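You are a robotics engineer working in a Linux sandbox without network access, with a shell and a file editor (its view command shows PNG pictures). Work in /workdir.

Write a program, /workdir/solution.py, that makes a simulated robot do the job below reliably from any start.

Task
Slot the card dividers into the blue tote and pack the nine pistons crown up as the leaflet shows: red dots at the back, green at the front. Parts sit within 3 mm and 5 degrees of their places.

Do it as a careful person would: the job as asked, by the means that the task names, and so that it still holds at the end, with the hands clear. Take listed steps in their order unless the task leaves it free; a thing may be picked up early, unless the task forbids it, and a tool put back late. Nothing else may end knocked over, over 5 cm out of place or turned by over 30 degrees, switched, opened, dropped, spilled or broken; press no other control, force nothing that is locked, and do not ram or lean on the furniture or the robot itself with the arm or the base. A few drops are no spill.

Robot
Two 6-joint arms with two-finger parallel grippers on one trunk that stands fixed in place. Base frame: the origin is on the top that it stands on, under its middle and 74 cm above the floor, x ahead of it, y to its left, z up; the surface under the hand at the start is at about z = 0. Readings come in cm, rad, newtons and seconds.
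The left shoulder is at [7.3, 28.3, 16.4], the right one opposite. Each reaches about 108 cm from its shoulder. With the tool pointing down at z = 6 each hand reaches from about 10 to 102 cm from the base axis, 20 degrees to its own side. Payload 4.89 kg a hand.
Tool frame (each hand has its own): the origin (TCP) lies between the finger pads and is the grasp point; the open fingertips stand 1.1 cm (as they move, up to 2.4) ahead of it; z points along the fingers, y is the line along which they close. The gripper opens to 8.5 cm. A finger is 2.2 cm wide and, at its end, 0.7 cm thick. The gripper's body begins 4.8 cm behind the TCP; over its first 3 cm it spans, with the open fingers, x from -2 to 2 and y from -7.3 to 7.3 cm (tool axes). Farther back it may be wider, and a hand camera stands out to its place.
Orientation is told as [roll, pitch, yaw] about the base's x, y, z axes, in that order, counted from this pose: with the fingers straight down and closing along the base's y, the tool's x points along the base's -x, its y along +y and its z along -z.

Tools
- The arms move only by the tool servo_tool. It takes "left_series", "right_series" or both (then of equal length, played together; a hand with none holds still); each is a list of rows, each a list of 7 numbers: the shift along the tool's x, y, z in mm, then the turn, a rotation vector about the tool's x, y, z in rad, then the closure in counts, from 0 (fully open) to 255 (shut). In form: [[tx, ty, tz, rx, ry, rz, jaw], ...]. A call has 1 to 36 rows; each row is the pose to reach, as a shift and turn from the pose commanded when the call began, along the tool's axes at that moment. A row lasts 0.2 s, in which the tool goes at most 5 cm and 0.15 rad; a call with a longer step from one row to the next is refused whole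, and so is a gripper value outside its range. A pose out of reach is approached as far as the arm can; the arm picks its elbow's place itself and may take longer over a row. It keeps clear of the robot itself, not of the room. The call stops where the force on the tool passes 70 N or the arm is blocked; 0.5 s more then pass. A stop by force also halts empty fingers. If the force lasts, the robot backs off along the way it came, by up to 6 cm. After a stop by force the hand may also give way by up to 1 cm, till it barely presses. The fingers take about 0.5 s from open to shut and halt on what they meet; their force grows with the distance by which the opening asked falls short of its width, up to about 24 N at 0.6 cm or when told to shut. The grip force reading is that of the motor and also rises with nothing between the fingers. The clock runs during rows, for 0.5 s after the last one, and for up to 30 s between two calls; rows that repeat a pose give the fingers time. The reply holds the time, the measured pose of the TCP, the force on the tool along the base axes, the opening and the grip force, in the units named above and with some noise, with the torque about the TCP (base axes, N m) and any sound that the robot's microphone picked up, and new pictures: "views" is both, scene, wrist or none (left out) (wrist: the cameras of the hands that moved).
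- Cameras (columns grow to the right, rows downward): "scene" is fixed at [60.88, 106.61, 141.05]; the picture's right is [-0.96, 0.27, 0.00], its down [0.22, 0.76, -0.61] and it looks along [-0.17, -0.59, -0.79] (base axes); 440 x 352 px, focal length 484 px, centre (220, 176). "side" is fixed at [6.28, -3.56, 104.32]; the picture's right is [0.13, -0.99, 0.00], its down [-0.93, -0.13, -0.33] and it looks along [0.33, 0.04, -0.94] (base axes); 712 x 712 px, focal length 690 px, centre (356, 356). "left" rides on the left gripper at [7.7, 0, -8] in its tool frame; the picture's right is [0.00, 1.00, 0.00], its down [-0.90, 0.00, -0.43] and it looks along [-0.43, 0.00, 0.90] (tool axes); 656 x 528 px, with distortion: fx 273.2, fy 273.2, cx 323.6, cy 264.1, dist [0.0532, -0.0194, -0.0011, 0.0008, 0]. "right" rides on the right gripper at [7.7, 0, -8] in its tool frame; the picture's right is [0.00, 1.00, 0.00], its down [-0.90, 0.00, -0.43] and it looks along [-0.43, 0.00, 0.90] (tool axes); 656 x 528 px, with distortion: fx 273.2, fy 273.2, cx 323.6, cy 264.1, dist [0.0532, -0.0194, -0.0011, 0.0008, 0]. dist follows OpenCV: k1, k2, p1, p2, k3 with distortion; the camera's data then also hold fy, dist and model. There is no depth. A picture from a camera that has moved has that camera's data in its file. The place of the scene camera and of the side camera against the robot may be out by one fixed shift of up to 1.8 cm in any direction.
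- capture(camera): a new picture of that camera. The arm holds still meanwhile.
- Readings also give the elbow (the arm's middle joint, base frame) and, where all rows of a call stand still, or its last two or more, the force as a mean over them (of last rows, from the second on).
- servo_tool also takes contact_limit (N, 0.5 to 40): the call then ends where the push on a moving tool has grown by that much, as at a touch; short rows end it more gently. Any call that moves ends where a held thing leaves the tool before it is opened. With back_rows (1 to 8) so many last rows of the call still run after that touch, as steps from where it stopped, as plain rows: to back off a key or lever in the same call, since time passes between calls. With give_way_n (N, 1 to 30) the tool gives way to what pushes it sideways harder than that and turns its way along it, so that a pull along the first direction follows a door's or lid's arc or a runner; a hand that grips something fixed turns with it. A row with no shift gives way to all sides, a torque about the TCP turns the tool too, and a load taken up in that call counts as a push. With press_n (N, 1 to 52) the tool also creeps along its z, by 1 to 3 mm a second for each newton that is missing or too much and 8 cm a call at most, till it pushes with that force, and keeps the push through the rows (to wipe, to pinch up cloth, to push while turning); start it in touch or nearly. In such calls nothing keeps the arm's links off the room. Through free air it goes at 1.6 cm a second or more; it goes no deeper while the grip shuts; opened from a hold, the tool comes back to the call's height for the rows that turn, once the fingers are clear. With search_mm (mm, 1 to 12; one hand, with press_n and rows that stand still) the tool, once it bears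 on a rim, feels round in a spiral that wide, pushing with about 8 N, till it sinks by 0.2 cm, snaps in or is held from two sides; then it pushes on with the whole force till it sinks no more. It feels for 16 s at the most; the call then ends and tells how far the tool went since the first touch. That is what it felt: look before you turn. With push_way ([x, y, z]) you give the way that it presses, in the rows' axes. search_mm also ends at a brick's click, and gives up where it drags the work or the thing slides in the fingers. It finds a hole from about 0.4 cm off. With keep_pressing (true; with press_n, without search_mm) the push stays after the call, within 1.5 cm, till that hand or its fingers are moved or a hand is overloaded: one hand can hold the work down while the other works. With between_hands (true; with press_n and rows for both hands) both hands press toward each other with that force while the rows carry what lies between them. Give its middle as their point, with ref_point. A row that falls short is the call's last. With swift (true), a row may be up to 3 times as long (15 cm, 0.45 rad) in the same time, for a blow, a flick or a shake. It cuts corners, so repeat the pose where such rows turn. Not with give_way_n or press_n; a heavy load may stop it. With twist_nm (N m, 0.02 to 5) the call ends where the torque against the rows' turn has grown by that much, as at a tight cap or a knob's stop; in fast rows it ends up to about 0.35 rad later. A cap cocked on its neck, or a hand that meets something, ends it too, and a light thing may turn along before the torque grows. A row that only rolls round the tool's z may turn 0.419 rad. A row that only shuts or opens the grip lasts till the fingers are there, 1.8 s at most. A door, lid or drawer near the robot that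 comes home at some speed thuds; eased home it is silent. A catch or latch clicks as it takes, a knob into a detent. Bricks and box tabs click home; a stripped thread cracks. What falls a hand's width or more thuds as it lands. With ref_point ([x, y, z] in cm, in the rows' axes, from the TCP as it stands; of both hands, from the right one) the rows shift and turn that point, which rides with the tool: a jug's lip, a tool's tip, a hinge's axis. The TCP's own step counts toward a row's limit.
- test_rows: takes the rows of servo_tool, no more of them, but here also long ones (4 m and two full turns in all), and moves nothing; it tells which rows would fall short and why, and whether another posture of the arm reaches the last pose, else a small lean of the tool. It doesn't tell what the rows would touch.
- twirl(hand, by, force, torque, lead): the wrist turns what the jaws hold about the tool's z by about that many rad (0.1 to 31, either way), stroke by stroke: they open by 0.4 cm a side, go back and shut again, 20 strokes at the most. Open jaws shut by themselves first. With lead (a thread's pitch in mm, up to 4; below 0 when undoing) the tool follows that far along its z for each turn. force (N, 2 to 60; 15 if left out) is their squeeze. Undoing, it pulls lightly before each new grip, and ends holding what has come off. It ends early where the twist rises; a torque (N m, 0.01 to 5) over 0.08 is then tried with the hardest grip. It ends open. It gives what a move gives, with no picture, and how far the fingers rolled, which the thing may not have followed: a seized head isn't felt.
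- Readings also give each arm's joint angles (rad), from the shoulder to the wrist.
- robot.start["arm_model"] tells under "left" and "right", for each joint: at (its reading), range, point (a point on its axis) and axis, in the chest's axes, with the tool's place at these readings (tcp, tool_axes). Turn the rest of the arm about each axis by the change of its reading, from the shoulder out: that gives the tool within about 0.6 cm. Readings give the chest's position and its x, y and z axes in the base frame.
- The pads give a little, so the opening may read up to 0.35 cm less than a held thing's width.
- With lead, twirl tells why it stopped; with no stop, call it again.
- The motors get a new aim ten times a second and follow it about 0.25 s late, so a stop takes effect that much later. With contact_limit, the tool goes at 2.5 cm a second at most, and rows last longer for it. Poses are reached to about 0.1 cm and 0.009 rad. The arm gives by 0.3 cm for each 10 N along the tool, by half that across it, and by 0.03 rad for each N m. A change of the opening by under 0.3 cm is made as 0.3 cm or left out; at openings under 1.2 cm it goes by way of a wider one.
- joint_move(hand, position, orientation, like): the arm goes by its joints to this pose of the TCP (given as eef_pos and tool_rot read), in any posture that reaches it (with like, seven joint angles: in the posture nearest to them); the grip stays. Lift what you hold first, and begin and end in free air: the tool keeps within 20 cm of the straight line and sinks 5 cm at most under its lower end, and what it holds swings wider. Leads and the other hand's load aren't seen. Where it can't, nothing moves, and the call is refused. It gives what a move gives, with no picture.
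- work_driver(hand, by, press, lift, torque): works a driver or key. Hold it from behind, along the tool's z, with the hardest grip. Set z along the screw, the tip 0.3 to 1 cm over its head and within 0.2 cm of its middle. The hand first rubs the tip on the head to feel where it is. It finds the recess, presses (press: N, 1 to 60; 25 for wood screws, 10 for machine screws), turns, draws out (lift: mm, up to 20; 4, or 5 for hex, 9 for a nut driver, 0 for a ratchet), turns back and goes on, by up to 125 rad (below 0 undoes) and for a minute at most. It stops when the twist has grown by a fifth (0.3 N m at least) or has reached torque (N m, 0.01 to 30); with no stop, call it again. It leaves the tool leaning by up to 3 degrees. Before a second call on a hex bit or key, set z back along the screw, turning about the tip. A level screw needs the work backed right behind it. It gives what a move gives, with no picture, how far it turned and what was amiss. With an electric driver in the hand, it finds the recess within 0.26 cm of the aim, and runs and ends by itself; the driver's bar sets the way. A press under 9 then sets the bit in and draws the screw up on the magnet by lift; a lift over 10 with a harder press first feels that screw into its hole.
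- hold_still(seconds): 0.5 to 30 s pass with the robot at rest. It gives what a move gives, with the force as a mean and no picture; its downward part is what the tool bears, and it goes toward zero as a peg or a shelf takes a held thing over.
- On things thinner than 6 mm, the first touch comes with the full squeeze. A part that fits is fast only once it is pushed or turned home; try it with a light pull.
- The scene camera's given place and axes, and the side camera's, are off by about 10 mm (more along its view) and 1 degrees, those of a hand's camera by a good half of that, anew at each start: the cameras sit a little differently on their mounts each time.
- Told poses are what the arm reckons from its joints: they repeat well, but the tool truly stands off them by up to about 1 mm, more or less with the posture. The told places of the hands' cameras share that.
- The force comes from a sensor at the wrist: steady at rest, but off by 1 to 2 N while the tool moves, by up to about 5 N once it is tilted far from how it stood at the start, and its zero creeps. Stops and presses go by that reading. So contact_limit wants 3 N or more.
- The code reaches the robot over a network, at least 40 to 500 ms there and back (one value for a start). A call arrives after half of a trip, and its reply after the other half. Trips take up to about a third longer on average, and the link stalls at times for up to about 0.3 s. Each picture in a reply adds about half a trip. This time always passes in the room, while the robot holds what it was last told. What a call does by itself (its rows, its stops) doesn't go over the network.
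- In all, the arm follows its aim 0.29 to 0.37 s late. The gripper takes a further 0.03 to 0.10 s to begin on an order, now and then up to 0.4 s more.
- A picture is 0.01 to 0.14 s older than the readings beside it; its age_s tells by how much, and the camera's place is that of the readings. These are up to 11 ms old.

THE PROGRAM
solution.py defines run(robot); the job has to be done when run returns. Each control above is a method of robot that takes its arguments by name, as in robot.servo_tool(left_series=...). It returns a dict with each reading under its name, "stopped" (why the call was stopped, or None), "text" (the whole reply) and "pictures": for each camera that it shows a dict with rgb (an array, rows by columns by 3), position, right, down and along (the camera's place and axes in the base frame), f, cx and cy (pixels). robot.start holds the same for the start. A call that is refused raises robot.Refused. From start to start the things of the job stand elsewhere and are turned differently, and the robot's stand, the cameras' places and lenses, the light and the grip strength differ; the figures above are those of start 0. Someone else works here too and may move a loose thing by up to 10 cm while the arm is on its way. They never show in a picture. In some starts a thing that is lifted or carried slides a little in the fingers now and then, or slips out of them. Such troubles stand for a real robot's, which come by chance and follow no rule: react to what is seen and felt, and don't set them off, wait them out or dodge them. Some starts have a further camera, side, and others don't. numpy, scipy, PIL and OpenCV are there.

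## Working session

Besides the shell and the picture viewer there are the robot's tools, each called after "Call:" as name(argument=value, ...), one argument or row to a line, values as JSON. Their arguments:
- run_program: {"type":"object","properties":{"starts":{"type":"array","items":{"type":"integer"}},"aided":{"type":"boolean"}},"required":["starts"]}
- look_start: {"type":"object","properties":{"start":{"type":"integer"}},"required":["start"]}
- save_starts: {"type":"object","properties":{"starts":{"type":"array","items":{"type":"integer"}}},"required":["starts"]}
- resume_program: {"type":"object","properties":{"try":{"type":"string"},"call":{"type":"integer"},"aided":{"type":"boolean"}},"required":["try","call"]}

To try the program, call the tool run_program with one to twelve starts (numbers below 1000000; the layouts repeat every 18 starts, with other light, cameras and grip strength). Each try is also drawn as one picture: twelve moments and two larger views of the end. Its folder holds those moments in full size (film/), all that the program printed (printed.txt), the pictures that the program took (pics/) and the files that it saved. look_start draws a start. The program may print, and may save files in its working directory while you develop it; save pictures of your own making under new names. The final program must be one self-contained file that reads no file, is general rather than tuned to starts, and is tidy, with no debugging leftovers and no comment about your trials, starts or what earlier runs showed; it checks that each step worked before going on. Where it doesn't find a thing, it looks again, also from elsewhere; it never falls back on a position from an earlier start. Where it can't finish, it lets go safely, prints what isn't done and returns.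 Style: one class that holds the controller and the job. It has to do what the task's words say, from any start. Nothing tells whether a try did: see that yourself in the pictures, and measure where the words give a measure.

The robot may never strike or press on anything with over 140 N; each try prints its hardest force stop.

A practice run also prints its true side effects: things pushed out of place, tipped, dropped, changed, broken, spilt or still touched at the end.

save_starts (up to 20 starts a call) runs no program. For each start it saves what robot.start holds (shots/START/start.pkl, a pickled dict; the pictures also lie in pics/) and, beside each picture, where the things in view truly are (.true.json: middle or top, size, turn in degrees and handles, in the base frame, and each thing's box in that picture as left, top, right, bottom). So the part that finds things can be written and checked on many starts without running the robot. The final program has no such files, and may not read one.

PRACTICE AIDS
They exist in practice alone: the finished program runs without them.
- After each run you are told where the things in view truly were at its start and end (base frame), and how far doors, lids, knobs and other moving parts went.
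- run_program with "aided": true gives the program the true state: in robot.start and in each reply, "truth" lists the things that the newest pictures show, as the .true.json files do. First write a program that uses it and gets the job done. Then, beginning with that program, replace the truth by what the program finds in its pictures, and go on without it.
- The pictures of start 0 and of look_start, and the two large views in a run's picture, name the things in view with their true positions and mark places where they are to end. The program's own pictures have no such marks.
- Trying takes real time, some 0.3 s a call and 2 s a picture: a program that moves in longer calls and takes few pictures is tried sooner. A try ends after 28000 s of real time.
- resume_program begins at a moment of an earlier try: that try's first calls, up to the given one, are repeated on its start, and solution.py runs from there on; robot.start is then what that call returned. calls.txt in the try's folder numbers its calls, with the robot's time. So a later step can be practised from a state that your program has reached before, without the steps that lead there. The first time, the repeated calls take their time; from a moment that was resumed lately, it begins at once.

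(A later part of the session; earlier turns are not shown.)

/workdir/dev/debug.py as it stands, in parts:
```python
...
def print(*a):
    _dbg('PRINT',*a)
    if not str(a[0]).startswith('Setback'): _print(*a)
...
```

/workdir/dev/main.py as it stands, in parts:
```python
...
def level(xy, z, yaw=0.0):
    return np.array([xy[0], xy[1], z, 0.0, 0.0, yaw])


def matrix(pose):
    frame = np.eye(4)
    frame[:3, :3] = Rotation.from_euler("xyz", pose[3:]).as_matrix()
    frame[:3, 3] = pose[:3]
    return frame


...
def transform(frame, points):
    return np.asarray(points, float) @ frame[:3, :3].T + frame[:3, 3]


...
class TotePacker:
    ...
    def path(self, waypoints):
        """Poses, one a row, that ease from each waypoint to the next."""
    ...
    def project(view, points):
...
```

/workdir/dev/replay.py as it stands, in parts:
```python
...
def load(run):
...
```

Call:
run_program(
  starts=[33,34,35,36,37,38,39,40,41,42,43,44],
  aided=true,
)

```text
start 33: the program ran to its end; ended at 282 s after 152 calls; force stops 0; side effects: none; picture: runs/028_start33/film.png
truly, at the start (base frame, cm): 
truly, at the end (base frame, cm): blue piston tote middle [27.7, -1.8, 1.9], turned -85.0 degrees; card divider middle [34.0, 14.7, 3.5], turned -124.0 degrees; card divider middle [33.3, 11.9, 2.3], turned -124.0 degrees; card divider middle [27.5, 1.4, 2.1], turned -85.0 degrees; card divider middle [28.0, -5.0, 2.1], turned -85.0 degrees; red-dot piston middle [27.7, -17.5, 2.4], turned -90.0 degrees; red-dot piston middle [41.8, 38.4, 2.4], turned -59.0 degrees; red-dot piston middle [17.7, -29.8, 2.4], turned 9.0 degrees; yellow-dot piston middle [43.5, -26.0, 2.4], turned 73.0 degrees; yellow-dot piston middle [44.8, -16.8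, 2.4], turned 83.0 degrees; yellow-dot piston middle [23.3, 33.9, 2.4], turned 155.0 degrees; green-dot piston middle [36.0, -17.3, 2.4], turned -175.0 degrees; green-dot piston middle [33.9, -37.1, 2.4], turned -41.0 degrees; green-dot piston middle [28.6, -27.6, 2.4], turned -84.0 degrees; divider rest middle [30.5, 18.9, 1.0], turned -92.0 degrees; tote leaflet middle [60.9, 5.3, 13.3], turned -92.0 degrees
real time 141 cpu 6 calls 152 []

start 34: the program ran to its end; ended at 229 s after 138 calls; force stops 0; side effects: none; picture: runs/028_start34/film.png
truly, at the start (base frame, cm): blue piston tote middle [30.5, 0.0, 1.9], turned -91.0 degrees; card divider middle [34.7, 25.9, 2.3], turned -90.0 degrees; card divider middle [34.7, 22.3, 2.3], turned -90.0 degrees; card divider middle [34.7, 18.7, 2.3], turned -90.0 degrees; card divider middle [34.7, 15.1, 2.3], turned -90.0 degrees; red-dot piston middle [20.3, -15.4, 2.4], turned -65.0 degrees; red-dot piston middle [47.0, 35.9, 2.4], turned -15.0 degrees; red-dot piston middle [16.4, -25.1, 2.4], turned 33.0 degrees; yellow-dot piston middle [36.7, -26.5, 2.4], turned 51.0 degrees; yellow-dot piston middle [45.5, -22.9, 2.4], turned -101.0 degrees; yellow-dot piston middle [24.7, 34.1, 2.4], turned -177.0 degrees; green-dot piston middle [36.1, -17.0, 2.4], turned -146.0 degrees; green-dot piston middle [27.1, -35.9, 2.4], turned -156.0 degrees; green-dot piston middle [25.9, -25.5, 2.4], turned -67.0 degrees; tote leaflet middle [61.2, -7.0, 13.3], turned -88.0 degrees; divider rest middle [34.7, 20.5, 1.0], turned -90.0 degrees
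truly, at the end (base frame, cm): blue piston tote middle [30.3, 0.0, 1.9], turned -91.0 degrees; card divider middle [36.1, 15.5, 2.1], turned 63.0 degrees; card divider middle [37.0, 6.0, 4.0], turned -114.0 degrees; card divider middle [30.4, 3.2, 2.1], turned -91.0 degrees; card divider middle [30.3, -3.2, 2.1], turned -91.0 degrees; red-dot piston middle [20.3, -15.4, 2.4], turned -65.0 degrees; red-dot piston middle [47.0, 35.9, 2.4], turned -15.0 degrees; red-dot piston middle [16.4, -25.1, 2.4], turned 33.0 degrees; yellow-dot piston middle [36.7, -26.5, 2.4], turned 51.0 degrees; yellow-dot piston middle [45.5, -22.9, 2.4], turned -101.0 degrees; yellow-dot piston middle [24.7, 34.1, 2.4], turned -177.0 degrees; green-dot piston middle [36.1, -17.0, 2.4], turned -146.0 degrees; green-dot piston middle [27.1, -35.9, 2.4], turned -156.0 degrees; green-dot piston middle [25.9, -25.5, 2.4], turned -67.0 degrees; divider rest middle [34.7, 20.2, 1.0], turned -90.0 degrees; tote leaflet middle [61.2, -7.0, 13.3], turned -88.0 degrees
real time 133 cpu 5 calls 138 []

start 35: the program ran to its end; ended at 174 s after 109 calls; force stops 0; side effects: none; picture: runs/028_start35/film.png
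truly, at the start (base frame, cm): blue piston tote middle [36.3, -0.6, 1.9], turned -90.0 degrees; card divider middle [34.7, 25.9, 2.3], turned -90.0 degrees; card divider middle [34.7, 22.3, 2.3], turned -90.0 degrees; card divider middle [34.7, 18.7, 2.3], turned -90.0 degrees; card divider middle [34.7, 15.1, 2.3], turned -90.0 degrees; red-dot piston middle [20.7, -8.8, 2.4], turned -107.0 degrees; red-dot piston middle [43.1, 35.6, 2.4], turned -51.0 degrees; red-dot piston middle [19.4, -35.6, 2.4], turned -11.0 degrees; yellow-dot piston middle [37.0, -26.3, 2.4], turned 50.0 degrees; yellow-dot piston middle [47.6, -20.7, 2.4], turned 122.0 degrees; yellow-dot piston middle [28.7, 38.8, 2.4], turned 155.0 degrees; green-dot piston middle [31.0, -17.1, 2.4], turned -155.0 degrees; green-dot piston middle [46.7, -32.5, 2.4], turned -103.0 degrees; green-dot piston middle [19.4, -21.2, 2.4], turned -77.0 degrees; tote leaflet middle [63.6, -1.0, 13.3], turned -90.0 degrees; divider rest middle [34.7, 20.5, 1.0], turned -90.0 degrees
truly, at the end (base frame, cm): blue piston tote middle [36.3, -0.6, 1.9], turned -90.0 degrees; card divider middle [34.7, 26.2, 2.3], turned -90.0 degrees; card divider middle [33.9, 20.3, 3.6], turned -99.0 degrees; card divider middle [35.2, 13.7, 2.1], turned 95.0 degrees; card divider middle [36.3, -3.8, 2.1], turned -90.0 degrees; red-dot piston middle [20.7, -8.8, 2.4], turned -107.0 degrees; red-dot piston middle [43.1, 35.6, 2.4], turned -51.0 degrees; red-dot piston middle [19.4, -35.6, 2.4], turned -11.0 degrees; yellow-dot piston middle [37.0, -26.3, 2.4], turned 50.0 degrees; yellow-dot piston middle [47.6, -20.7, 2.4], turned 122.0 degrees; yellow-dot piston middle [28.7, 38.8, 2.4], turned 155.0 degrees; green-dot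 piston middle [31.0, -17.1, 2.4], turned -155.0 degrees; green-dot piston middle [46.7, -32.5, 2.4], turned -103.0 degrees; green-dot piston middle [19.4, -21.2, 2.4], turned -77.0 degrees; divider rest middle [34.7, 20.8, 1.0], turned -90.0 degrees; tote leaflet middle [63.6, -1.0, 13.3], turned -90.0 degrees
real time 96 cpu 4 calls 109 []

start 36: the program ran to its end; ended at 200 s after 119 calls; force stops 0; side effects: none; picture: runs/028_start36/film.png
truly, at the start (base frame, cm): blue piston tote middle [28.2, -0.1, 1.9], turned -86.0 degrees; card divider middle [34.7, 25.9, 2.3], turned -90.0 degrees; card divider middle [34.7, 22.3, 2.3], turned -90.0 degrees; card divider middle [34.7, 18.7, 2.3], turned -90.0 degrees; card divider middle [34.7, 15.1, 2.3], turned -90.0 degrees; red-dot piston middle [19.1, -16.8, 2.4], turned -51.0 degrees; red-dot piston middle [43.2, 37.4, 2.4], turned -43.0 degrees; red-dot piston middle [25.4, -39.9, 2.4], turned -14.0 degrees; yellow-dot piston middle [36.7, -26.5, 2.4], turned 51.0 degrees; yellow-dot piston middle [44.9, -8.9, 2.4], turned 81.0 degrees; yellow-dot piston middle [30.6, 35.5, 2.4], turned -102.0 degrees; green-dot piston middle [35.6, -17.0, 2.4], turned -146.0 degrees; green-dot piston middle [49.1, -35.6, 2.4], turned -95.0 degrees; green-dot piston middle [20.3, -27.8, 2.4], turned 93.0 degrees; tote leaflet middle [62.8, -3.9, 13.3], turned -92.0 degrees; divider rest middle [34.7, 20.5, 1.0], turned -90.0 degrees
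truly, at the end (base frame, cm): blue piston tote middle [28.1, -0.1, 1.9], turned -86.0 degrees; card divider middle [34.7, 25.9, 2.3], turned -90.0 degrees; card divider middle [39.0, 11.0, 1.4], turned 91.0 degrees; card divider middle [32.7, 18.2, 2.1], turned -94.0 degrees; card divider middle [28.3, -3.3, 2.1], turned -86.0 degrees; red-dot piston middle [19.1, -16.8, 2.4], turned -51.0 degrees; red-dot piston middle [43.2, 37.4, 2.4], turned -43.0 degrees; red-dot piston middle [25.4, -39.9, 2.4], turned -14.0 degrees; yellow-dot piston middle [36.7, -26.5, 2.4], turned 51.0 degrees; yellow-dot piston middle [44.9, -8.9, 2.4], turned 81.0 degrees; yellow-dot piston middle [30.6, 35.5, 2.4], turned -102.0 degrees; green-dot piston middle [35.6, -17.0, 2.4], turned -146.0 degrees; green-dot piston middle [49.1, -35.6, 2.4], turned -95.0 degrees; green-dot piston middle [20.3, -27.8, 2.4], turned 93.0 degrees; divider rest middle [34.7, 20.5, 1.0], turned -90.0 degrees; tote leaflet middle [62.8, -3.9, 13.3], turned -92.0 degrees
real time 117 cpu 5 calls 119 []

start 37: the program ran to its end; ended at 187 s after 110 calls; force stops 0; side effects: none; picture: runs/028_start37/film.png
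truly, at the start (base frame, cm): blue piston tote middle [33.3, 4.5, 1.9], turned -81.0 degrees; card divider middle [34.7, 30.9, 2.3], turned -90.0 degrees; card divider middle [34.7, 27.3, 2.3], turned -90.0 degrees; card divider middle [34.7, 23.7, 2.3], turned -90.0 degrees; card divider middle [34.7, 20.1, 2.3], turned -90.0 degrees; red-dot piston middle [19.7, -14.1, 2.4], turned -87.0 degrees; red-dot piston middle [42.0, 41.6, 2.4], turned -107.0 degrees; red-dot piston middle [17.9, -32.5, 2.4], turned 64.0 degrees; yellow-dot piston middle [36.7, -21.5, 2.4], turned 51.0 degrees; yellow-dot piston middle [47.9, -17.7, 2.4], turned 102.0 degrees; yellow-dot piston middle [32.0, 41.5, 2.4], turned 22.0 degrees; green-dot piston middle [37.7, -11.6, 2.4], turned -169.0 degrees; green-dot piston middle [47.1, -29.9, 2.4], turned -127.0 degrees; green-dot piston middle [20.7, -23.6, 2.4], turned -100.0 degrees; tote leaflet middle [62.7, 3.4, 13.3], turned -91.0 degrees
truly, at the end (base frame, cm): blue piston tote middle [33.2, 4.5, 1.9], turned -81.0 degrees; card divider middle [34.7, 31.1, 2.3], turned -90.0 degrees; card divider middle [38.7, 11.6, 4.0], turned 28.0 degrees; card divider middle [32.8, 16.2, 1.2], turned 8.0 degrees; card divider middle [33.8, 1.3, 2.1], turned -81.0 degrees; red-dot piston middle [19.7, -14.1, 2.4], turned -87.0 degrees; red-dot piston middle [42.0, 41.6, 2.4], turned -107.0 degrees; red-dot piston middle [17.9, -32.5, 2.4], turned 64.0 degrees; yellow-dot piston middle [36.7, -21.5, 2.4], turned 51.0 degrees; yellow-dot piston middle [47.9, -17.7, 2.4], turned 102.0 degrees; yellow-dot piston middle [32.0, 41.5, 2.4], turned 22.0 degrees; green-dot piston middle [37.7, -11.6, 2.4], turned -169.0 degrees; green-dot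 piston middle [47.1, -29.9, 2.4], turned -127.0 degrees; green-dot piston middle [20.7, -23.6, 2.4], turned -100.0 degrees; tote leaflet middle [62.7, 3.4, 13.3], turned -91.0 degrees; divider rest middle [34.7, 25.7, 1.0], turned -90.0 degrees
real time 108 cpu 5 calls 110 []

start 38: the program ran to its end; ended at 227 s after 132 calls; force stops 0; side effects: none; picture: runs/028_start38/film.png
truly, at the start (base frame, cm): blue piston tote middle [28.7, -4.9, 1.9], turned -89.0 degrees; card divider middle [29.7, 20.9, 2.3], turned -90.0 degrees; card divider middle [29.7, 17.3, 2.3], turned -90.0 degrees; card divider middle [29.7, 13.7, 2.3], turned -90.0 degrees; card divider middle [29.7, 10.1, 2.3], turned -90.0 degrees; red-dot piston middle [20.2, -21.7, 2.4], turned 123.0 degrees; red-dot piston middle [35.7, 29.2, 2.4], turned -58.0 degrees; red-dot piston middle [20.6, -42.5, 2.4], turned 16.0 degrees; yellow-dot piston middle [31.7, -31.5, 2.4], turned 51.0 degrees; yellow-dot piston middle [40.8, -27.5, 2.4], turned 86.0 degrees; yellow-dot piston middle [11.2, 28.3, 2.4], turned 134.0 degrees; green-dot piston middle [31.8, -21.5, 2.4], turned -165.0 degrees; green-dot piston middle [32.8, -43.5, 2.4], turned -109.0 degrees; green-dot piston middle [9.4, -18.9, 2.4], turned -43.0 degrees; tote leaflet middle [55.7, -2.7, 13.3], turned -90.0 degrees; divider rest middle [29.7, 15.5, 1.0], turned -90.0 degrees
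truly, at the end (base frame, cm): blue piston tote middle [28.5, -4.7, 1.9], turned -89.0 degrees; card divider middle [33.0, 7.2, 3.3], turned -89.0 degrees; card divider middle [25.3, -4.7, 2.1], turned -179.0 degrees; card divider middle [28.5, -1.5, 2.1], turned -89.0 degrees; card divider middle [28.5, -7.9, 2.1], turned -89.0 degrees; red-dot piston middle [20.2, -21.7, 2.4], turned 123.0 degrees; red-dot piston middle [35.7, 29.2, 2.4], turned -58.0 degrees; red-dot piston middle [20.6, -42.5, 2.4], turned 16.0 degrees; yellow-dot piston middle [31.7, -31.5, 2.4], turned 51.0 degrees; yellow-dot piston middle [40.8, -27.5, 2.4], turned 86.0 degrees; yellow-dot piston middle [11.2, 28.3, 2.4], turned 134.0 degrees; green-dot piston middle [31.8, -21.5, 2.4], turned -165.0 degrees; green-dot piston middle [32.8, -43.5, 2.4], turned -109.0 degrees; green-dot piston middle [9.4, -18.9, 2.4], turned -43.0 degrees; tote leaflet middle [55.7, -2.7, 13.3], turned -90.0 degrees; divider rest middle [29.7, 15.5, 1.0], turned -90.0 degrees
real time 130 cpu 5 calls 132 []

start 39: the program ran to its end; ended at 145 s after 85 calls; force stops 0; side effects: none; picture: runs/028_start39/film.png
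truly, at the start (base frame, cm): blue piston tote middle [28.8, -0.9, 1.9], turned -85.0 degrees; card divider middle [33.8, 25.5, 2.3], turned -90.0 degrees; card divider middle [33.8, 21.9, 2.3], turned -90.0 degrees; card divider middle [33.8, 18.3, 2.3], turned -90.0 degrees; card divider middle [33.8, 14.7, 2.3], turned -90.0 degrees; red-dot piston middle [27.2, -16.5, 2.4], turned -89.0 degrees; red-dot piston middle [38.8, 37.2, 2.4], turned -71.0 degrees; red-dot piston middle [14.9, -26.5, 2.4], turned -20.0 degrees; yellow-dot piston middle [36.7, -26.5, 2.4], turned 51.0 degrees; yellow-dot piston middle [46.6, -21.9, 2.4], turned 92.0 degrees; yellow-dot piston middle [24.3, 38.5, 2.4], turned 119.0 degrees; green-dot piston middle [38.5, -16.6, 2.4], turned -170.0 degrees; green-dot piston middle [26.0, -36.6, 2.4], turned -108.0 degrees; green-dot piston middle [23.4, -25.4, 2.4], turned -84.0 degrees; tote leaflet middle [60.3, 7.6, 13.3], turned -90.0 degrees; divider rest middle [33.8, 20.1, 1.0], turned -90.0 degrees
truly, at the end (base frame, cm): blue piston tote middle [28.8, -0.9, 1.9], turned -85.0 degrees; card divider middle [33.8, 25.4, 2.3], turned -90.0 degrees; card divider middle [33.8, 21.8, 2.3], turned -90.0 degrees; card divider middle [33.8, 18.2, 2.3], turned -90.0 degrees; card divider middle [28.5, 9.5, 1.7], turned -85.0 degrees; red-dot piston middle [27.2, -16.5, 2.4], turned -89.0 degrees; red-dot piston middle [38.8, 37.2, 2.4], turned -71.0 degrees; red-dot piston middle [14.9, -26.5, 2.4], turned -20.0 degrees; yellow-dot piston middle [36.7, -26.5, 2.4], turned 51.0 degrees; yellow-dot piston middle [46.6, -21.9, 2.4], turned 92.0 degrees; yellow-dot piston middle [24.3, 38.5, 2.4], turned 119.0 degrees; green-dot piston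 middle [38.5, -16.6, 2.4], turned -170.0 degrees; green-dot piston middle [26.0, -36.6, 2.4], turned -108.0 degrees; green-dot piston middle [23.4, -25.4, 2.4], turned -84.0 degrees; divider rest middle [33.8, 20.0, 1.0], turned -90.0 degrees; tote leaflet middle [60.3, 7.6, 13.3], turned -90.0 degrees
real time 75 cpu 4 calls 85 []

start 40: the program ran to its end; ended at 251 s after 148 calls; force stops 0; side effects: none; picture: runs/028_start40/film.png
truly, at the start (base frame, cm): blue piston tote middle [31.7, -6.7, 1.9], turned -97.0 degrees; card divider middle [29.4, 20.1, 2.3], turned -89.0 degrees; card divider middle [29.5, 16.5, 2.3], turned -89.0 degrees; card divider middle [29.6, 12.9, 2.3], turned -89.0 degrees; card divider middle [29.7, 9.3, 2.3], turned -89.0 degrees; red-dot piston middle [13.2, -18.8, 2.4], turned -105.0 degrees; red-dot piston middle [39.0, 31.1, 2.4], turned -63.0 degrees; red-dot piston middle [12.8, -29.1, 2.4], turned -30.0 degrees; yellow-dot piston middle [36.6, -32.7, 2.4], turned 59.0 degrees; yellow-dot piston middle [40.2, -23.1, 2.4], turned 96.0 degrees; yellow-dot piston middle [11.1, 26.0, 2.4], turned 155.0 degrees; green-dot piston middle [30.9, -23.9, 2.4], turned -180.0 degrees; green-dot piston middle [23.6, -41.2, 2.4], turned 155.0 degrees; green-dot piston middle [24.4, -32.5, 2.4], turned -95.0 degrees; tote leaflet middle [56.8, 0.3, 13.3], turned -87.0 degrees; divider rest middle [29.5, 14.7, 1.0], turned -89.0 degrees
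truly, at the end (base frame, cm): blue piston tote middle [31.5, -6.6, 1.9], turned -97.0 degrees; card divider middle [19.3, -3.1, 0.2], turned 14.0 degrees; card divider middle [28.3, -6.2, 2.1], turned 173.0 degrees; card divider middle [31.9, -3.5, 2.1], turned -97.0 degrees; card divider middle [31.1, -9.8, 2.1], turned -97.0 degrees; red-dot piston middle [13.2, -18.8, 2.4], turned -105.0 degrees; red-dot piston middle [39.0, 31.1, 2.4], turned -63.0 degrees; red-dot piston middle [12.8, -29.1, 2.4], turned -30.0 degrees; yellow-dot piston middle [36.6, -32.7, 2.4], turned 59.0 degrees; yellow-dot piston middle [40.2, -23.1, 2.4], turned 96.0 degrees; yellow-dot piston middle [11.1, 26.0, 2.4], turned 155.0 degrees; green-dot piston middle [30.9, -23.9, 2.4], turned -180.0 degrees; green-dot piston middle [23.6, -41.2, 2.4], turned 155.0 degrees; green-dot piston middle [24.4, -32.5, 2.4], turned -95.0 degrees; divider rest middle [29.6, 14.7, 1.0], turned -88.0 degrees; tote leaflet middle [56.8, 0.3, 13.3], turned -87.0 degrees
real time 155 cpu 6 calls 148 []

start 41: the program ran to its end; ended at 264 s after 158 calls; force stops 0; side effects: none; picture: runs/028_start41/film.png
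truly, at the start (base frame, cm): blue piston tote middle [28.6, 0.3, 1.9], turned -93.0 degrees; card divider middle [34.7, 25.9, 2.3], turned -90.0 degrees; card divider middle [34.7, 22.3, 2.3], turned -90.0 degrees; card divider middle [34.7, 18.7, 2.3], turned -90.0 degrees; card divider middle [34.7, 15.1, 2.3], turned -90.0 degrees; red-dot piston middle [20.0, -18.0, 2.4], turned -90.0 degrees; red-dot piston middle [45.6, 34.5, 2.4], turned -30.0 degrees; red-dot piston middle [22.3, -35.8, 2.4], turned -172.0 degrees; yellow-dot piston middle [36.7, -26.5, 2.4], turned 51.0 degrees; yellow-dot piston middle [46.3, -22.9, 2.4], turned 75.0 degrees; yellow-dot piston middle [20.1, 35.3, 2.4], turned 123.0 degrees; green-dot piston middle [36.6, -16.9, 2.4], turned 171.0 degrees; green-dot piston middle [46.9, -35.6, 2.4], turned -170.0 degrees; green-dot piston middle [20.0, -25.6, 2.4], turned -79.0 degrees; tote leaflet middle [62.1, -2.8, 13.3], turned -91.0 degrees; divider rest middle [34.7, 20.5, 1.0], turned -90.0 degrees
truly, at the end (base frame, cm): blue piston tote middle [28.5, 0.3, 1.9], turned -93.0 degrees; card divider middle [38.2, 0.0, 5.5], turned 178.0 degrees; card divider middle [25.3, 0.5, 2.1], turned 177.0 degrees; card divider middle [28.6, 3.5, 2.1], turned -93.0 degrees; card divider middle [28.3, -2.9, 2.1], turned -93.0 degrees; red-dot piston middle [20.0, -18.0, 2.4], turned -90.0 degrees; red-dot piston middle [45.6, 34.5, 2.4], turned -30.0 degrees; red-dot piston middle [22.3, -35.8, 2.4], turned -172.0 degrees; yellow-dot piston middle [36.7, -26.5, 2.4], turned 51.0 degrees; yellow-dot piston middle [46.3, -22.9, 2.4], turned 75.0 degrees; yellow-dot piston middle [20.1, 35.3, 2.4], turned 123.0 degrees; green-dot piston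 middle [36.6, -16.9, 2.4], turned 171.0 degrees; green-dot piston middle [46.9, -35.6, 2.4], turned -170.0 degrees; green-dot piston middle [20.0, -25.6, 2.4], turned -79.0 degrees; tote leaflet middle [62.1, -2.8, 13.3], turned -91.0 degrees; divider rest middle [34.7, 20.0, 1.0], turned -90.0 degrees
real time 150 cpu 6 calls 158 []

start 42: the program ran to its end; ended at 192 s after 115 calls; force stops 0; side effects: none; picture: runs/028_start42/film.png
truly, at the start (base frame, cm): blue piston tote middle [24.1, -5.9, 1.9], turned 85.0 degrees; card divider middle [29.7, 20.9, 2.3], turned -90.0 degrees; card divider middle [29.7, 17.3, 2.3], turned -90.0 degrees; card divider middle [29.7, 13.7, 2.3], turned -90.0 degrees; card divider middle [29.7, 10.1, 2.3], turned -90.0 degrees; red-dot piston middle [23.0, -22.6, 2.4], turned -97.0 degrees; red-dot piston middle [39.8, 31.8, 2.4], turned -69.0 degrees; red-dot piston middle [22.3, -44.9, 2.4], turned -17.0 degrees; yellow-dot piston middle [33.4, -31.5, 2.4], turned 60.0 degrees; yellow-dot piston middle [40.8, -20.1, 2.4], turned 132.0 degrees; yellow-dot piston middle [18.0, 32.3, 2.4], turned 171.0 degrees; green-dot piston middle [32.1, -21.4, 2.4], turned -173.0 degrees; green-dot piston middle [36.7, -40.7, 2.4], turned -120.0 degrees; green-dot piston middle [14.0, -22.2, 2.4], turned -104.0 degrees; tote leaflet middle [57.7, -8.5, 13.3], turned -91.0 degrees; divider rest middle [29.7, 15.5, 1.0], turned -90.0 degrees
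truly, at the end (base frame, cm): blue piston tote middle [24.1, -5.9, 1.9], turned 85.0 degrees; card divider middle [29.7, 20.8, 2.3], turned -90.0 degrees; card divider middle [32.6, 7.0, 0.7], turned 90.0 degrees; card divider middle [25.5, 5.7, 1.3], turned -98.0 degrees; card divider middle [24.4, -2.7, 2.1], turned -95.0 degrees; red-dot piston middle [23.0, -22.6, 2.4], turned -97.0 degrees; red-dot piston middle [39.8, 31.8, 2.4], turned -69.0 degrees; red-dot piston middle [22.3, -44.9, 2.4], turned -17.0 degrees; yellow-dot piston middle [33.4, -31.5, 2.4], turned 60.0 degrees; yellow-dot piston middle [40.8, -20.1, 2.4], turned 132.0 degrees; yellow-dot piston middle [18.0, 32.3, 2.4], turned 171.0 degrees; green-dot piston middle [32.1, -21.4, 2.4], turned -173.0 degrees; green-dot piston middle [36.7, -40.7, 2.4], turned -120.0 degrees; green-dot piston middle [14.0, -22.2, 2.4], turned -104.0 degrees; divider rest middle [29.7, 15.4, 1.0], turned -90.0 degrees; tote leaflet middle [57.7, -8.5, 13.3], turned -91.0 degrees
real time 105 cpu 5 calls 115 []

start 43: the program ran to its end; ended at 137 s after 85 calls; force stops 0; side effects: none; picture: runs/028_start43/film.png
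truly, at the start (base frame, cm): blue piston tote middle [29.8, -0.4, 1.9], turned -88.0 degrees; card divider middle [34.7, 25.9, 2.3], turned -90.0 degrees; card divider middle [34.7, 22.3, 2.3], turned -90.0 degrees; card divider middle [34.7, 18.7, 2.3], turned -90.0 degrees; card divider middle [34.7, 15.1, 2.3], turned -90.0 degrees; red-dot piston middle [21.9, -16.8, 2.4], turned -72.0 degrees; red-dot piston middle [51.9, 35.3, 2.4], turned 16.0 degrees; red-dot piston middle [21.3, -37.4, 2.4], turned 21.0 degrees; yellow-dot piston middle [36.7, -26.5, 2.4], turned 51.0 degrees; yellow-dot piston middle [45.4, -6.5, 2.4], turned -83.0 degrees; yellow-dot piston middle [17.3, 28.5, 2.4], turned 143.0 degrees; green-dot piston middle [34.4, -16.9, 2.4], turned -73.0 degrees; green-dot piston middle [45.6, -32.2, 2.4], turned -116.0 degrees; green-dot piston middle [17.4, -25.5, 2.4], turned -86.0 degrees; tote leaflet middle [62.5, -0.3, 13.3], turned -89.0 degrees; divider rest middle [34.7, 20.5, 1.0], turned -90.0 degrees
truly, at the end (base frame, cm): blue piston tote middle [29.8, -0.4, 1.9], turned -88.0 degrees; card divider middle [34.7, 25.9, 2.3], turned -90.0 degrees; card divider middle [34.7, 22.3, 2.3], turned -90.0 degrees; card divider middle [34.7, 18.7, 2.3], turned -90.0 degrees; card divider middle [32.4, 12.8, 3.6], turned -89.0 degrees; red-dot piston middle [21.9, -16.8, 2.4], turned -72.0 degrees; red-dot piston middle [51.9, 35.3, 2.4], turned 16.0 degrees; red-dot piston middle [21.3, -37.4, 2.4], turned 21.0 degrees; yellow-dot piston middle [36.7, -26.5, 2.4], turned 51.0 degrees; yellow-dot piston middle [45.4, -6.5, 2.4], turned -83.0 degrees; yellow-dot piston middle [17.3, 28.5, 2.4], turned 143.0 degrees; green-dot piston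 middle [34.4, -16.9, 2.4], turned -73.0 degrees; green-dot piston middle [45.6, -32.2, 2.4], turned -116.0 degrees; green-dot piston middle [17.4, -25.5, 2.4], turned -86.0 degrees; divider rest middle [34.7, 20.5, 1.0], turned -90.0 degrees; tote leaflet middle [62.5, -0.3, 13.3], turned -89.0 degrees
real time 74 cpu 4 calls 85 []

start 44: the program ran to its end; ended at 272 s after 129 calls; force stops 0; side effects: none; picture: runs/028_start44/film.png
truly, at the start (base frame, cm): blue piston tote middle [20.4, 9.4, 1.9], turned -86.0 degrees; card divider middle [24.7, 35.9, 2.3], turned -90.0 degrees; card divider middle [24.7, 32.3, 2.3], turned -90.0 degrees; card divider middle [24.7, 28.7, 2.3], turned -90.0 degrees; card divider middle [24.7, 25.1, 2.3], turned -90.0 degrees; red-dot piston middle [16.9, -5.5, 2.4], turned -177.0 degrees; red-dot piston middle [40.7, 36.9, 2.4], turned -15.0 degrees; red-dot piston middle [11.4, -26.6, 2.4], turned -9.0 degrees; yellow-dot piston middle [26.7, -16.5, 2.4], turned 51.0 degrees; yellow-dot piston middle [35.9, 0.6, 2.4], turned 89.0 degrees; yellow-dot piston middle [20.6, 45.8, 2.4], turned 143.0 degrees; green-dot piston middle [26.9, -6.8, 2.4], turned 154.0 degrees; green-dot piston middle [36.4, -22.2, 2.4], turned -97.0 degrees; green-dot piston middle [8.5, -11.5, 2.4], turned -93.0 degrees; tote leaflet middle [52.0, -1.1, 13.3], turned -90.0 degrees
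truly, at the end (base frame, cm): blue piston tote middle [20.3, 9.4, 1.9], turned -86.0 degrees; card divider middle [24.7, 35.8, 2.3], turned -90.0 degrees; card divider middle [27.7, 24.0, 2.9], turned -104.0 degrees; card divider middle [23.5, 24.1, 2.1], turned -114.0 degrees; card divider middle [20.6, 6.2, 2.1], turned -86.0 degrees; red-dot piston middle [16.9, -5.5, 2.4], turned -177.0 degrees; red-dot piston middle [40.7, 36.9, 2.4], turned -15.0 degrees; red-dot piston middle [11.4, -26.6, 2.4], turned -9.0 degrees; yellow-dot piston middle [26.7, -16.5, 2.4], turned 51.0 degrees; yellow-dot piston middle [35.9, 0.6, 2.4], turned 89.0 degrees; yellow-dot piston middle [20.6, 45.8, 2.4], turned 143.0 degrees; green-dot piston middle [26.9, -6.8, 2.4], turned 154.0 degrees; green-dot piston middle [36.4, -22.2, 2.4], turned -97.0 degrees; green-dot piston middle [8.5, -11.5, 2.4], turned -93.0 degrees; divider rest middle [24.7, 30.4, 1.0], turned -90.0 degrees; tote leaflet middle [52.0, -1.1, 13.3], turned -90.0 degrees
real time 133 cpu 5 calls 129 []
```

```bash
cd /workdir && for d in runs/028_start*; do echo "== ${d#runs/}"; grep "INJECT" $d/debug.txt | cut -c1-200; done; cat dev/mont.py dev/replay.py; ls runs/028_start33/pics | tail -8
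```

```text
== 028_start33
INJECT 95 card 2 row 9 of 19 [33.97   8.64   8.75  -0.003  0.003 -0.883]
INJECT resume at 99
INJECT result []
INJECT 139 card 2 row 9 of 21 [33.64  11.01   8.8   -0.002 -0.002  0.815]
INJECT resume at 143
INJECT result [('card d', [34.0, 14.7, 3.5], -124.0, 97, [1.1, 5.9]), ('card d', [33.3, 11.9, 2.3], -124.0, 175, [0.6, 4.0])]
== 028_start34
INJECT 99 card 2 row 13 of 20 [39.01   4.33   8.74  -0.009  0.009 -1.323]
INJECT resume at 103
INJECT result [('card d', [37.0, 6.0, 4.0], -68.0, 90, [3.8, 4.1])]
INJECT 125 card 2 row 9 of 20 [37.16  12.19   8.79  -0.004 -0.003 -0.861]
INJECT resume at 129
INJECT result [('card d', [36.1, 15.5, 2.1], 63.0, 90, [1.9, 2.2]), ('card d', [37.0, 6.0, 4.0], -114.0, 90, [3.8, 4.1])]
== 028_start35
INJECT 71 card 1 row 3 of 6 [35.38  10.09   8.82   0.016 -0.002  0.002]
INJECT resume at 75
INJECT result [('card d', [35.2, 13.7, 2.1], -107.0, 90, [1.9, 2.2])]
INJECT 96 card 2 row 5 of 20 [32.18  17.35   8.82   0.003  0.007 -0.37 ]
INJECT resume at 100
INJECT result [('card d', [33.9, 20.3, 3.6], -99.0, 180, [1.9, 5.3]), ('card d', [35.2, 13.7, 2.1], 95.0, 90, [1.9, 2.2])]
== 028_start36
INJECT 81 card 1 row 3 of 6 [27.12  10.38   8.81   0.    -0.002  0.07 ]
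INJECT resume at 85
INJECT result [('card d', [32.7, 16.2, 3.6], -89.0, 0, [1.9, 5.3])]
INJECT 106 card 2 row 11 of 19 [36.52   6.95   8.81  -0.007  0.007 -1.11 ]
INJECT resume at 110
INJECT result [('card d', [39.0, 11.0, 1.4], 91.0, 84, [0.0, 2.9]), ('card d', [32.7, 18.2, 2.1], -94.0, 90, [1.9, 2.2])]
== 028_start37
INJECT 71 card 1 row 4 of 6 [30.72  13.75   8.72   0.021 -0.002  0.155]
INJECT resume at 75
INJECT result [('card d', [32.8, 16.2, 1.2], 8.0, 90, [0.0, 2.3])]
INJECT 96 card 2 row 12 of 18 [41.32   9.83   8.8    0.014  0.002 -1.218]
INJECT resume at 100
INJECT result [('card d', [38.7, 11.6, 4.0], 28.0, 90, [3.8, 4.1]), ('card d', [32.8, 16.2, 1.2], 8.0, 90, [0.0, 2.3])]
== 028_start38
INJECT 119 card 3 row 11 of 20 [35.39   3.9    8.79   0.004 -0.004 -1.078]
INJECT resume at 123
INJECT result [('card d', [33.0, 7.2, 3.3], -89.0, 103, [0.6, 6.0])]
== 028_start39
INJECT 47 card 0 row 2 of 5 [27.78   9.53   8.76   0.004 -0.003  0.077]
INJECT resume at 51
INJECT result [('card d', [32.9, 13.6, 3.6], -89.0, 0, [1.9, 5.3])]
INJECT 72 card 0 row 4 of 5 [27.37   8.77   8.81  -0.03  -0.002  0.096]
INJECT resume at 76
INJECT result []
== 028_start40
INJECT 134 card 3 row 18 of 22 [22.19  -3.77   8.88  -0.009  0.004 -1.662]
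INJECT resume at 138
INJECT result [('card d', [19.3, -3.1, 0.2], 14.0, 90, [0.0, 0.3])]
== 028_start41
INJECT 144 card 3 row 19 of 20 [38.19   0.82   8.88   0.004 -0.004 -1.62 ]
INJECT resume at 148
INJECT result [('card d', [38.2, 0.0, 5.5], 178.0, 180, [3.8, 7.2])]
== 028_start42
INJECT 76 card 1 row 5 of 6 [23.83   3.81   8.72   0.033  0.    -0.08 ]
INJECT resume at 80
INJECT result [('card d', [25.4, 4.4, 1.7], -95.0, 14, [0.0, 3.4])]
INJECT 102 card 2 row 11 of 21 [31.96   2.33   8.7   -0.003  0.007 -1.075]
INJECT resume at 106
INJECT result [('card d', [32.6, 7.0, 0.7], 90.0, 85, [0.0, 1.5]), ('card d', [25.5, 5.7, 1.3], -98.0, 50, [0.0, 2.5])]
== 028_start43
INJECT 47 card 0 row 3 of 5 [28.51   9.15   8.72  -0.003 -0.002  0.044]
INJECT resume at 51
INJECT result [('card d', [32.9, 13.0, 3.6], -89.0, 0, [1.9, 5.3])]
INJECT 72 card 0 row 2 of 5 [29.09   9.76   8.8   -0.068 -0.003  0.035]
INJECT resume at 76
INJECT result [('card d', [32.4, 12.8, 3.6], -89.0, 0, [1.9, 5.3])]
== 028_start44
INJECT 90 card 1 row 3 of 6 [19.32  19.95   8.81   0.004  0.     0.053]
INJECT resume at 94
INJECT result [('card d', [23.5, 24.2, 2.1], -70.0, 90, [1.9, 2.2])]
INJECT 116 card 2 row 9 of 21 [26.98  20.69   8.81  -0.009 -0.002  0.822]
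INJECT resume at 120
INJECT result [('card d', [27.7, 24.0, 2.9], -104.0, 98, [1.5, 4.3]), ('card d', [23.5, 24.1, 2.1], -114.0, 90, [1.9, 2.2])]
import sys, cv2, numpy as np
# usage: mont.py cols scale files...
cols=int(sys.argv[1]); sc=float(sys.argv[2]); ims=[]
for f in sys.argv[3:]:
    im=cv2.imread(f); im=cv2.resize(im,None,fx=sc,fy=sc,interpolation=cv2.INTER_AREA if sc<1 else cv2.INTER_CUBIC)
    cv2.putText(im,f.split('/')[-1][:-4],(4,16),0,0.55,(0,255,255),2); ims.append(im)
H=max(i.shape[0] for i in ims); W=max(i.shape[1] for i in ims)
ims=[cv2.copyMakeBorder(i,0,H-i.shape[0],0,W-i.shape[1],cv2.BORDER_CONSTANT) for i in ims]
while len(ims)%cols: ims.append(np.zeros_like(ims[0]))
cv2.imwrite('/workdir/dev/a.png',np.vstack([np.hstack(ims[i:i+cols]) for i in range(0,len(ims),cols)]))
# offline helper: rebuild views of a run
import sys, glob, json, pickle, importlib.util, numpy as np, cv2
from types import SimpleNamespace as NS
np.set_printoptions(precision=3, suppress=True, linewidth=200)
spec=importlib.util.spec_from_file_location('main','/workdir/dev/main.py'); M=importlib.util.module_from_spec(spec); spec.loader.exec_module(M)
def load(run):
    run=run if run.startswith(('runs','/')) else '/workdir/runs/'+run
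    log=pickle.load(open(run+'/log.pkl','rb')); files=sorted((f for f in glob.glob(run+'/pics/*.png') if not f.split('/')[-1].startswith('000')),key=lambda f:int(f.split('/')[-1].split('_')[0]))
    caps=[]; st=None
    for n,name,kw,r in log:
        if name=='capture': caps.append(NS(n=n,hand=kw['camera'],r=r,st=st,file=files[len(caps)]))
        elif name!='test_rows': st=r
    mounts={}
    import re
    for l in open(run+('/debug.txt' if glob.glob(run+'/debug.txt') else '/printed.txt')):
        m=re.search(r'calibrate: (\w+) \[([^\]]*)\]',l)
        if m: mounts[m[1]]=np.array(m[2].split(),float)
    import os
    if os.path.exists(run+'/snaps.pkl'):
        sn=pickle.load(open(run+'/snaps.pkl','rb'))
        if sn: mounts={**pickle.loads(sn[max(sn)])['mounts'],**mounts}
    start=pickle.load(open('/workdir/shots/0/start.pkl','rb'))
    P=M.TotePacker(NS(start=start)); P.mounts=mounts
    def view(c):
        pic=dict(c.r['pictures'][c.hand]); pic['rgb']=cv2.imread(c.file)[:,:,::-1]
        P.robot.capture=lambda camera:{'pictures':{c.hand:pic}}; P.hand=c.hand; P.state=c.st
        if 'sn' in dir() or os.path.exists(run+'/snaps.pkl'):
            k=[k for k in sn if k<c.n]
            if k:
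                d=pickle.loads(sn[max(k)]); P.tote=d['tote']; P.edges=d['edges']; P.snap=d
        return P.look()
    return P,caps,view
166_right.json
166_right.png
177_right.json
177_right.png
181_right.json
181_right.png
184_right.json
184_right.png
```

```bash
cd /workdir && fs=""; for s in 33 34 35 36 37 38 40 42 44; do f=$(ls runs/028_start$s/pics/*.png | tail -2 | head -1); cp $f /tmp/s$s.png; fs="$fs /tmp/s$s.png"; done; python dev/mont.py 3 0.8 $fs
```

```text
(no output)
```

View /workdir/dev/a.png

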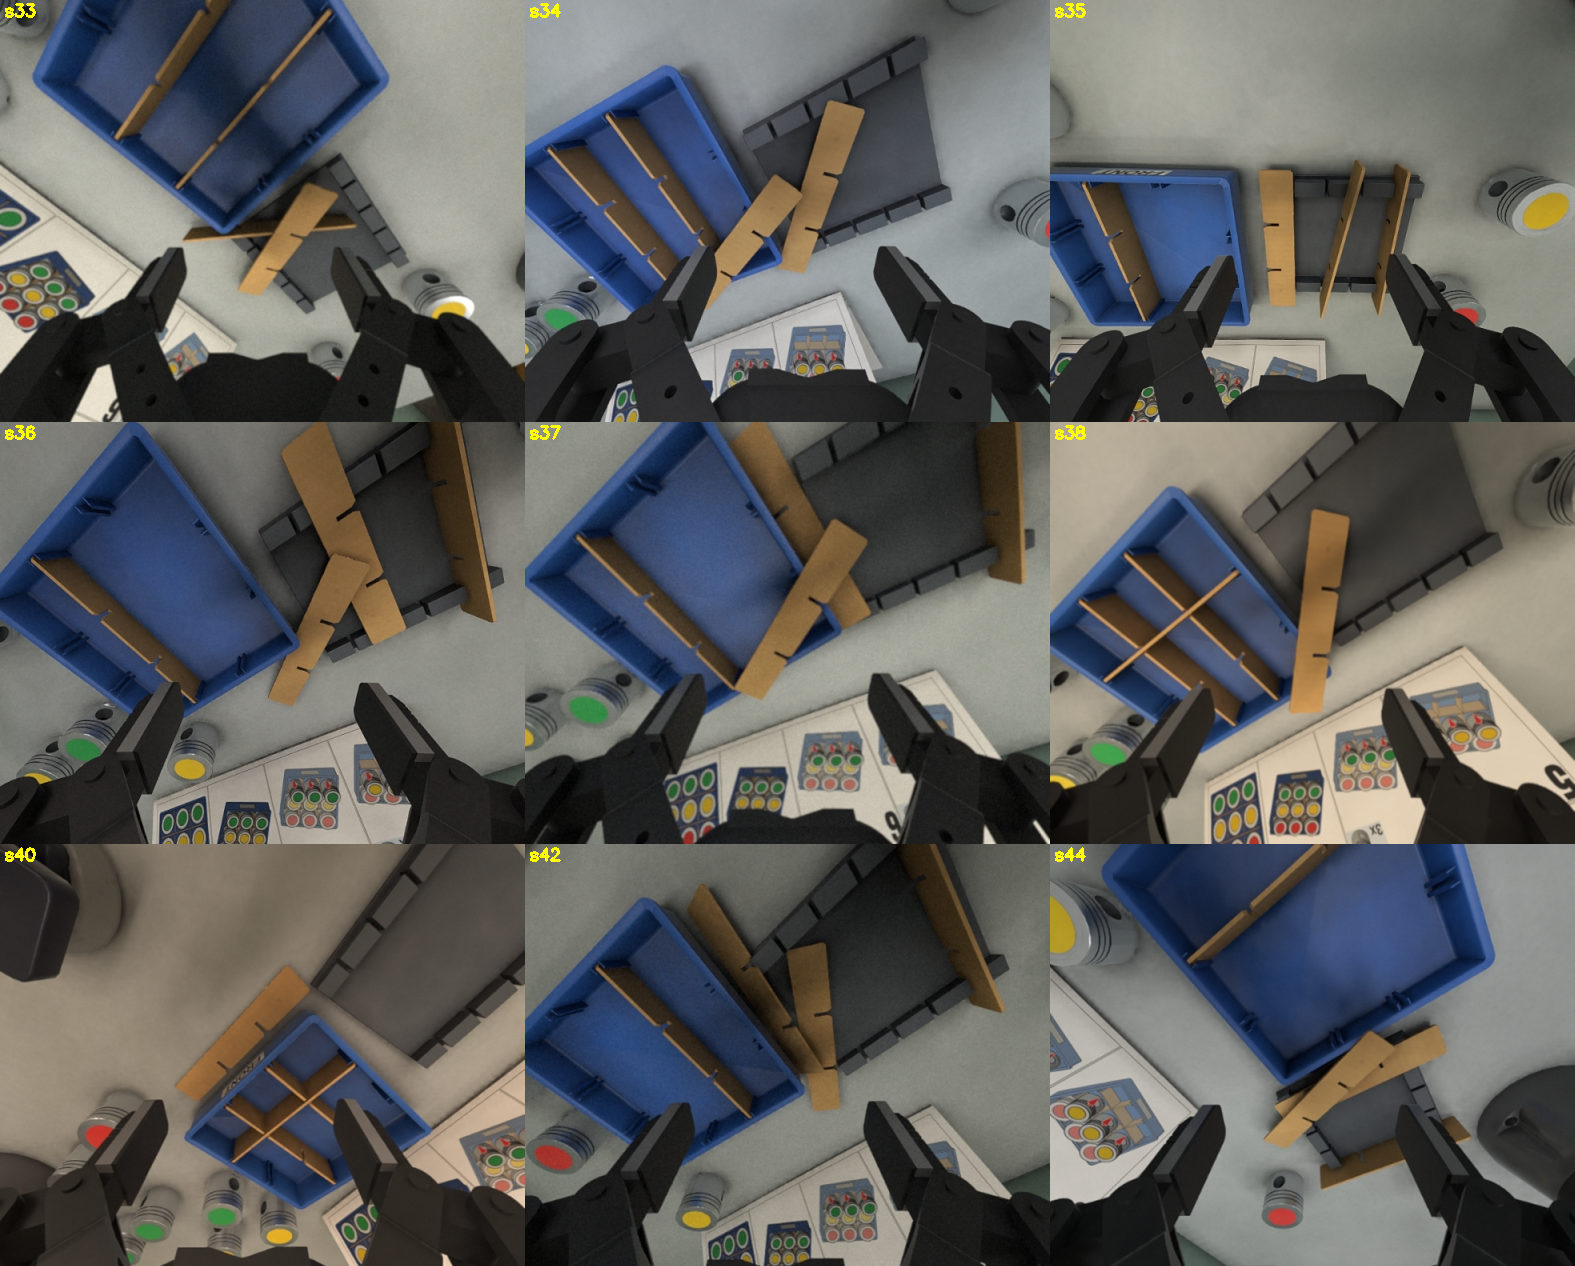

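```bash
cd /workdir && cat > dev/t30.py <<'E'
import sys; sys.path.insert(0,'dev')
from replay import *
import re,time
from scipy.spatial.transform import Rotation
def cases(runs):
    for run in runs:
        P,caps,view=load(run)
        for m in re.finditer(r'INJECT resume at (\d+)',open(f'runs/{run}/debug.txt').read()):
            n=int(m[1]); cs=[c for c in caps if c.n>n][:3]
            views=[view(c) for c in cs]
            for k in ('slotted','rest','pistons','leaflet','packed','lost_at','front_known'): setattr(P,k,P.snap[k])
            yield run,n,P,views,cs
if __name__=='__main__':
    run,n,P,views,cs=next(cases(['028_start38']))
    print([t for t in cs[1].r['truth'] if 'rest' in t['name'] or 'card' in t['name']][:5]); print(P.rest)
    t=[t for t in cs[1].r['truth'] if 'rest' in t['name']][0]
    F=M.matrix(M.level(t['centre'],0,np.radians(t['yaw']+90)))
    ims=[]
    for v in views:
        im=cv2.resize(np.clip(v.rgb*1.8,0,255).astype(np.uint8)[:,:,::-1],None,fx=2,fy=2)
        for x0,x1 in ((6.6,8),(-8,-6.6)):
            px=P.project(v,M.transform(F,[[x0,-8.2,1.9],[x1,-8.2,1.9],[x1,8.2,1.9],[x0,8.2,1.9]]))
            cv2.polylines(im,[np.int32(px*2+.5)],True,(0,255,0),1)
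        c=np.int32(P.project(v,[F[:3,3]])[0]*2); x,y=np.clip(c-300,0,[1312-600,1056-600]); ims.append(im[y:y+600,x:x+600])
    cv2.imwrite('dev/a.png',np.hstack(ims[:2]))
E
python dev/t30.py
```

```text
[{'name': 'card divider', 'centre': [33.0, 7.2, 3.3], 'size': [0.3, 18.8, 3.4], 'yaw': -89.0, 'tilt': 103, 'foot_top_z': [0.6, 6.0]}, {'name': 'card divider', 'centre': [25.3, -4.7, 2.1], 'size': [0.3, 18.8, 3.4], 'yaw': -179.0, 'tilt': 180, 'foot_top_z': [0.4, 3.8]}, {'name': 'card divider', 'centre': [28.5, -1.5, 2.1], 'size': [0.3, 18.8, 3.4], 'yaw': -89.0, 'tilt': 0, 'foot_top_z': [0.4, 3.8]}, {'name': 'card divider', 'centre': [28.5, -7.9, 2.1], 'size': [0.3, 18.8, 3.4], 'yaw': -89.0, 'tilt': 0, 'foot_top_z': [0.4, 3.8]}, {'name': 'divider rest', 'centre': [29.7, 15.5, 1.0], 'size': [16.4, 16.0, 1.9], 'yaw': -90.0, 'tilt': 0, 'foot_top_z': [0.0, 1.9]}]
[29.826 15.26   4.     0.     0.     0.001]
```

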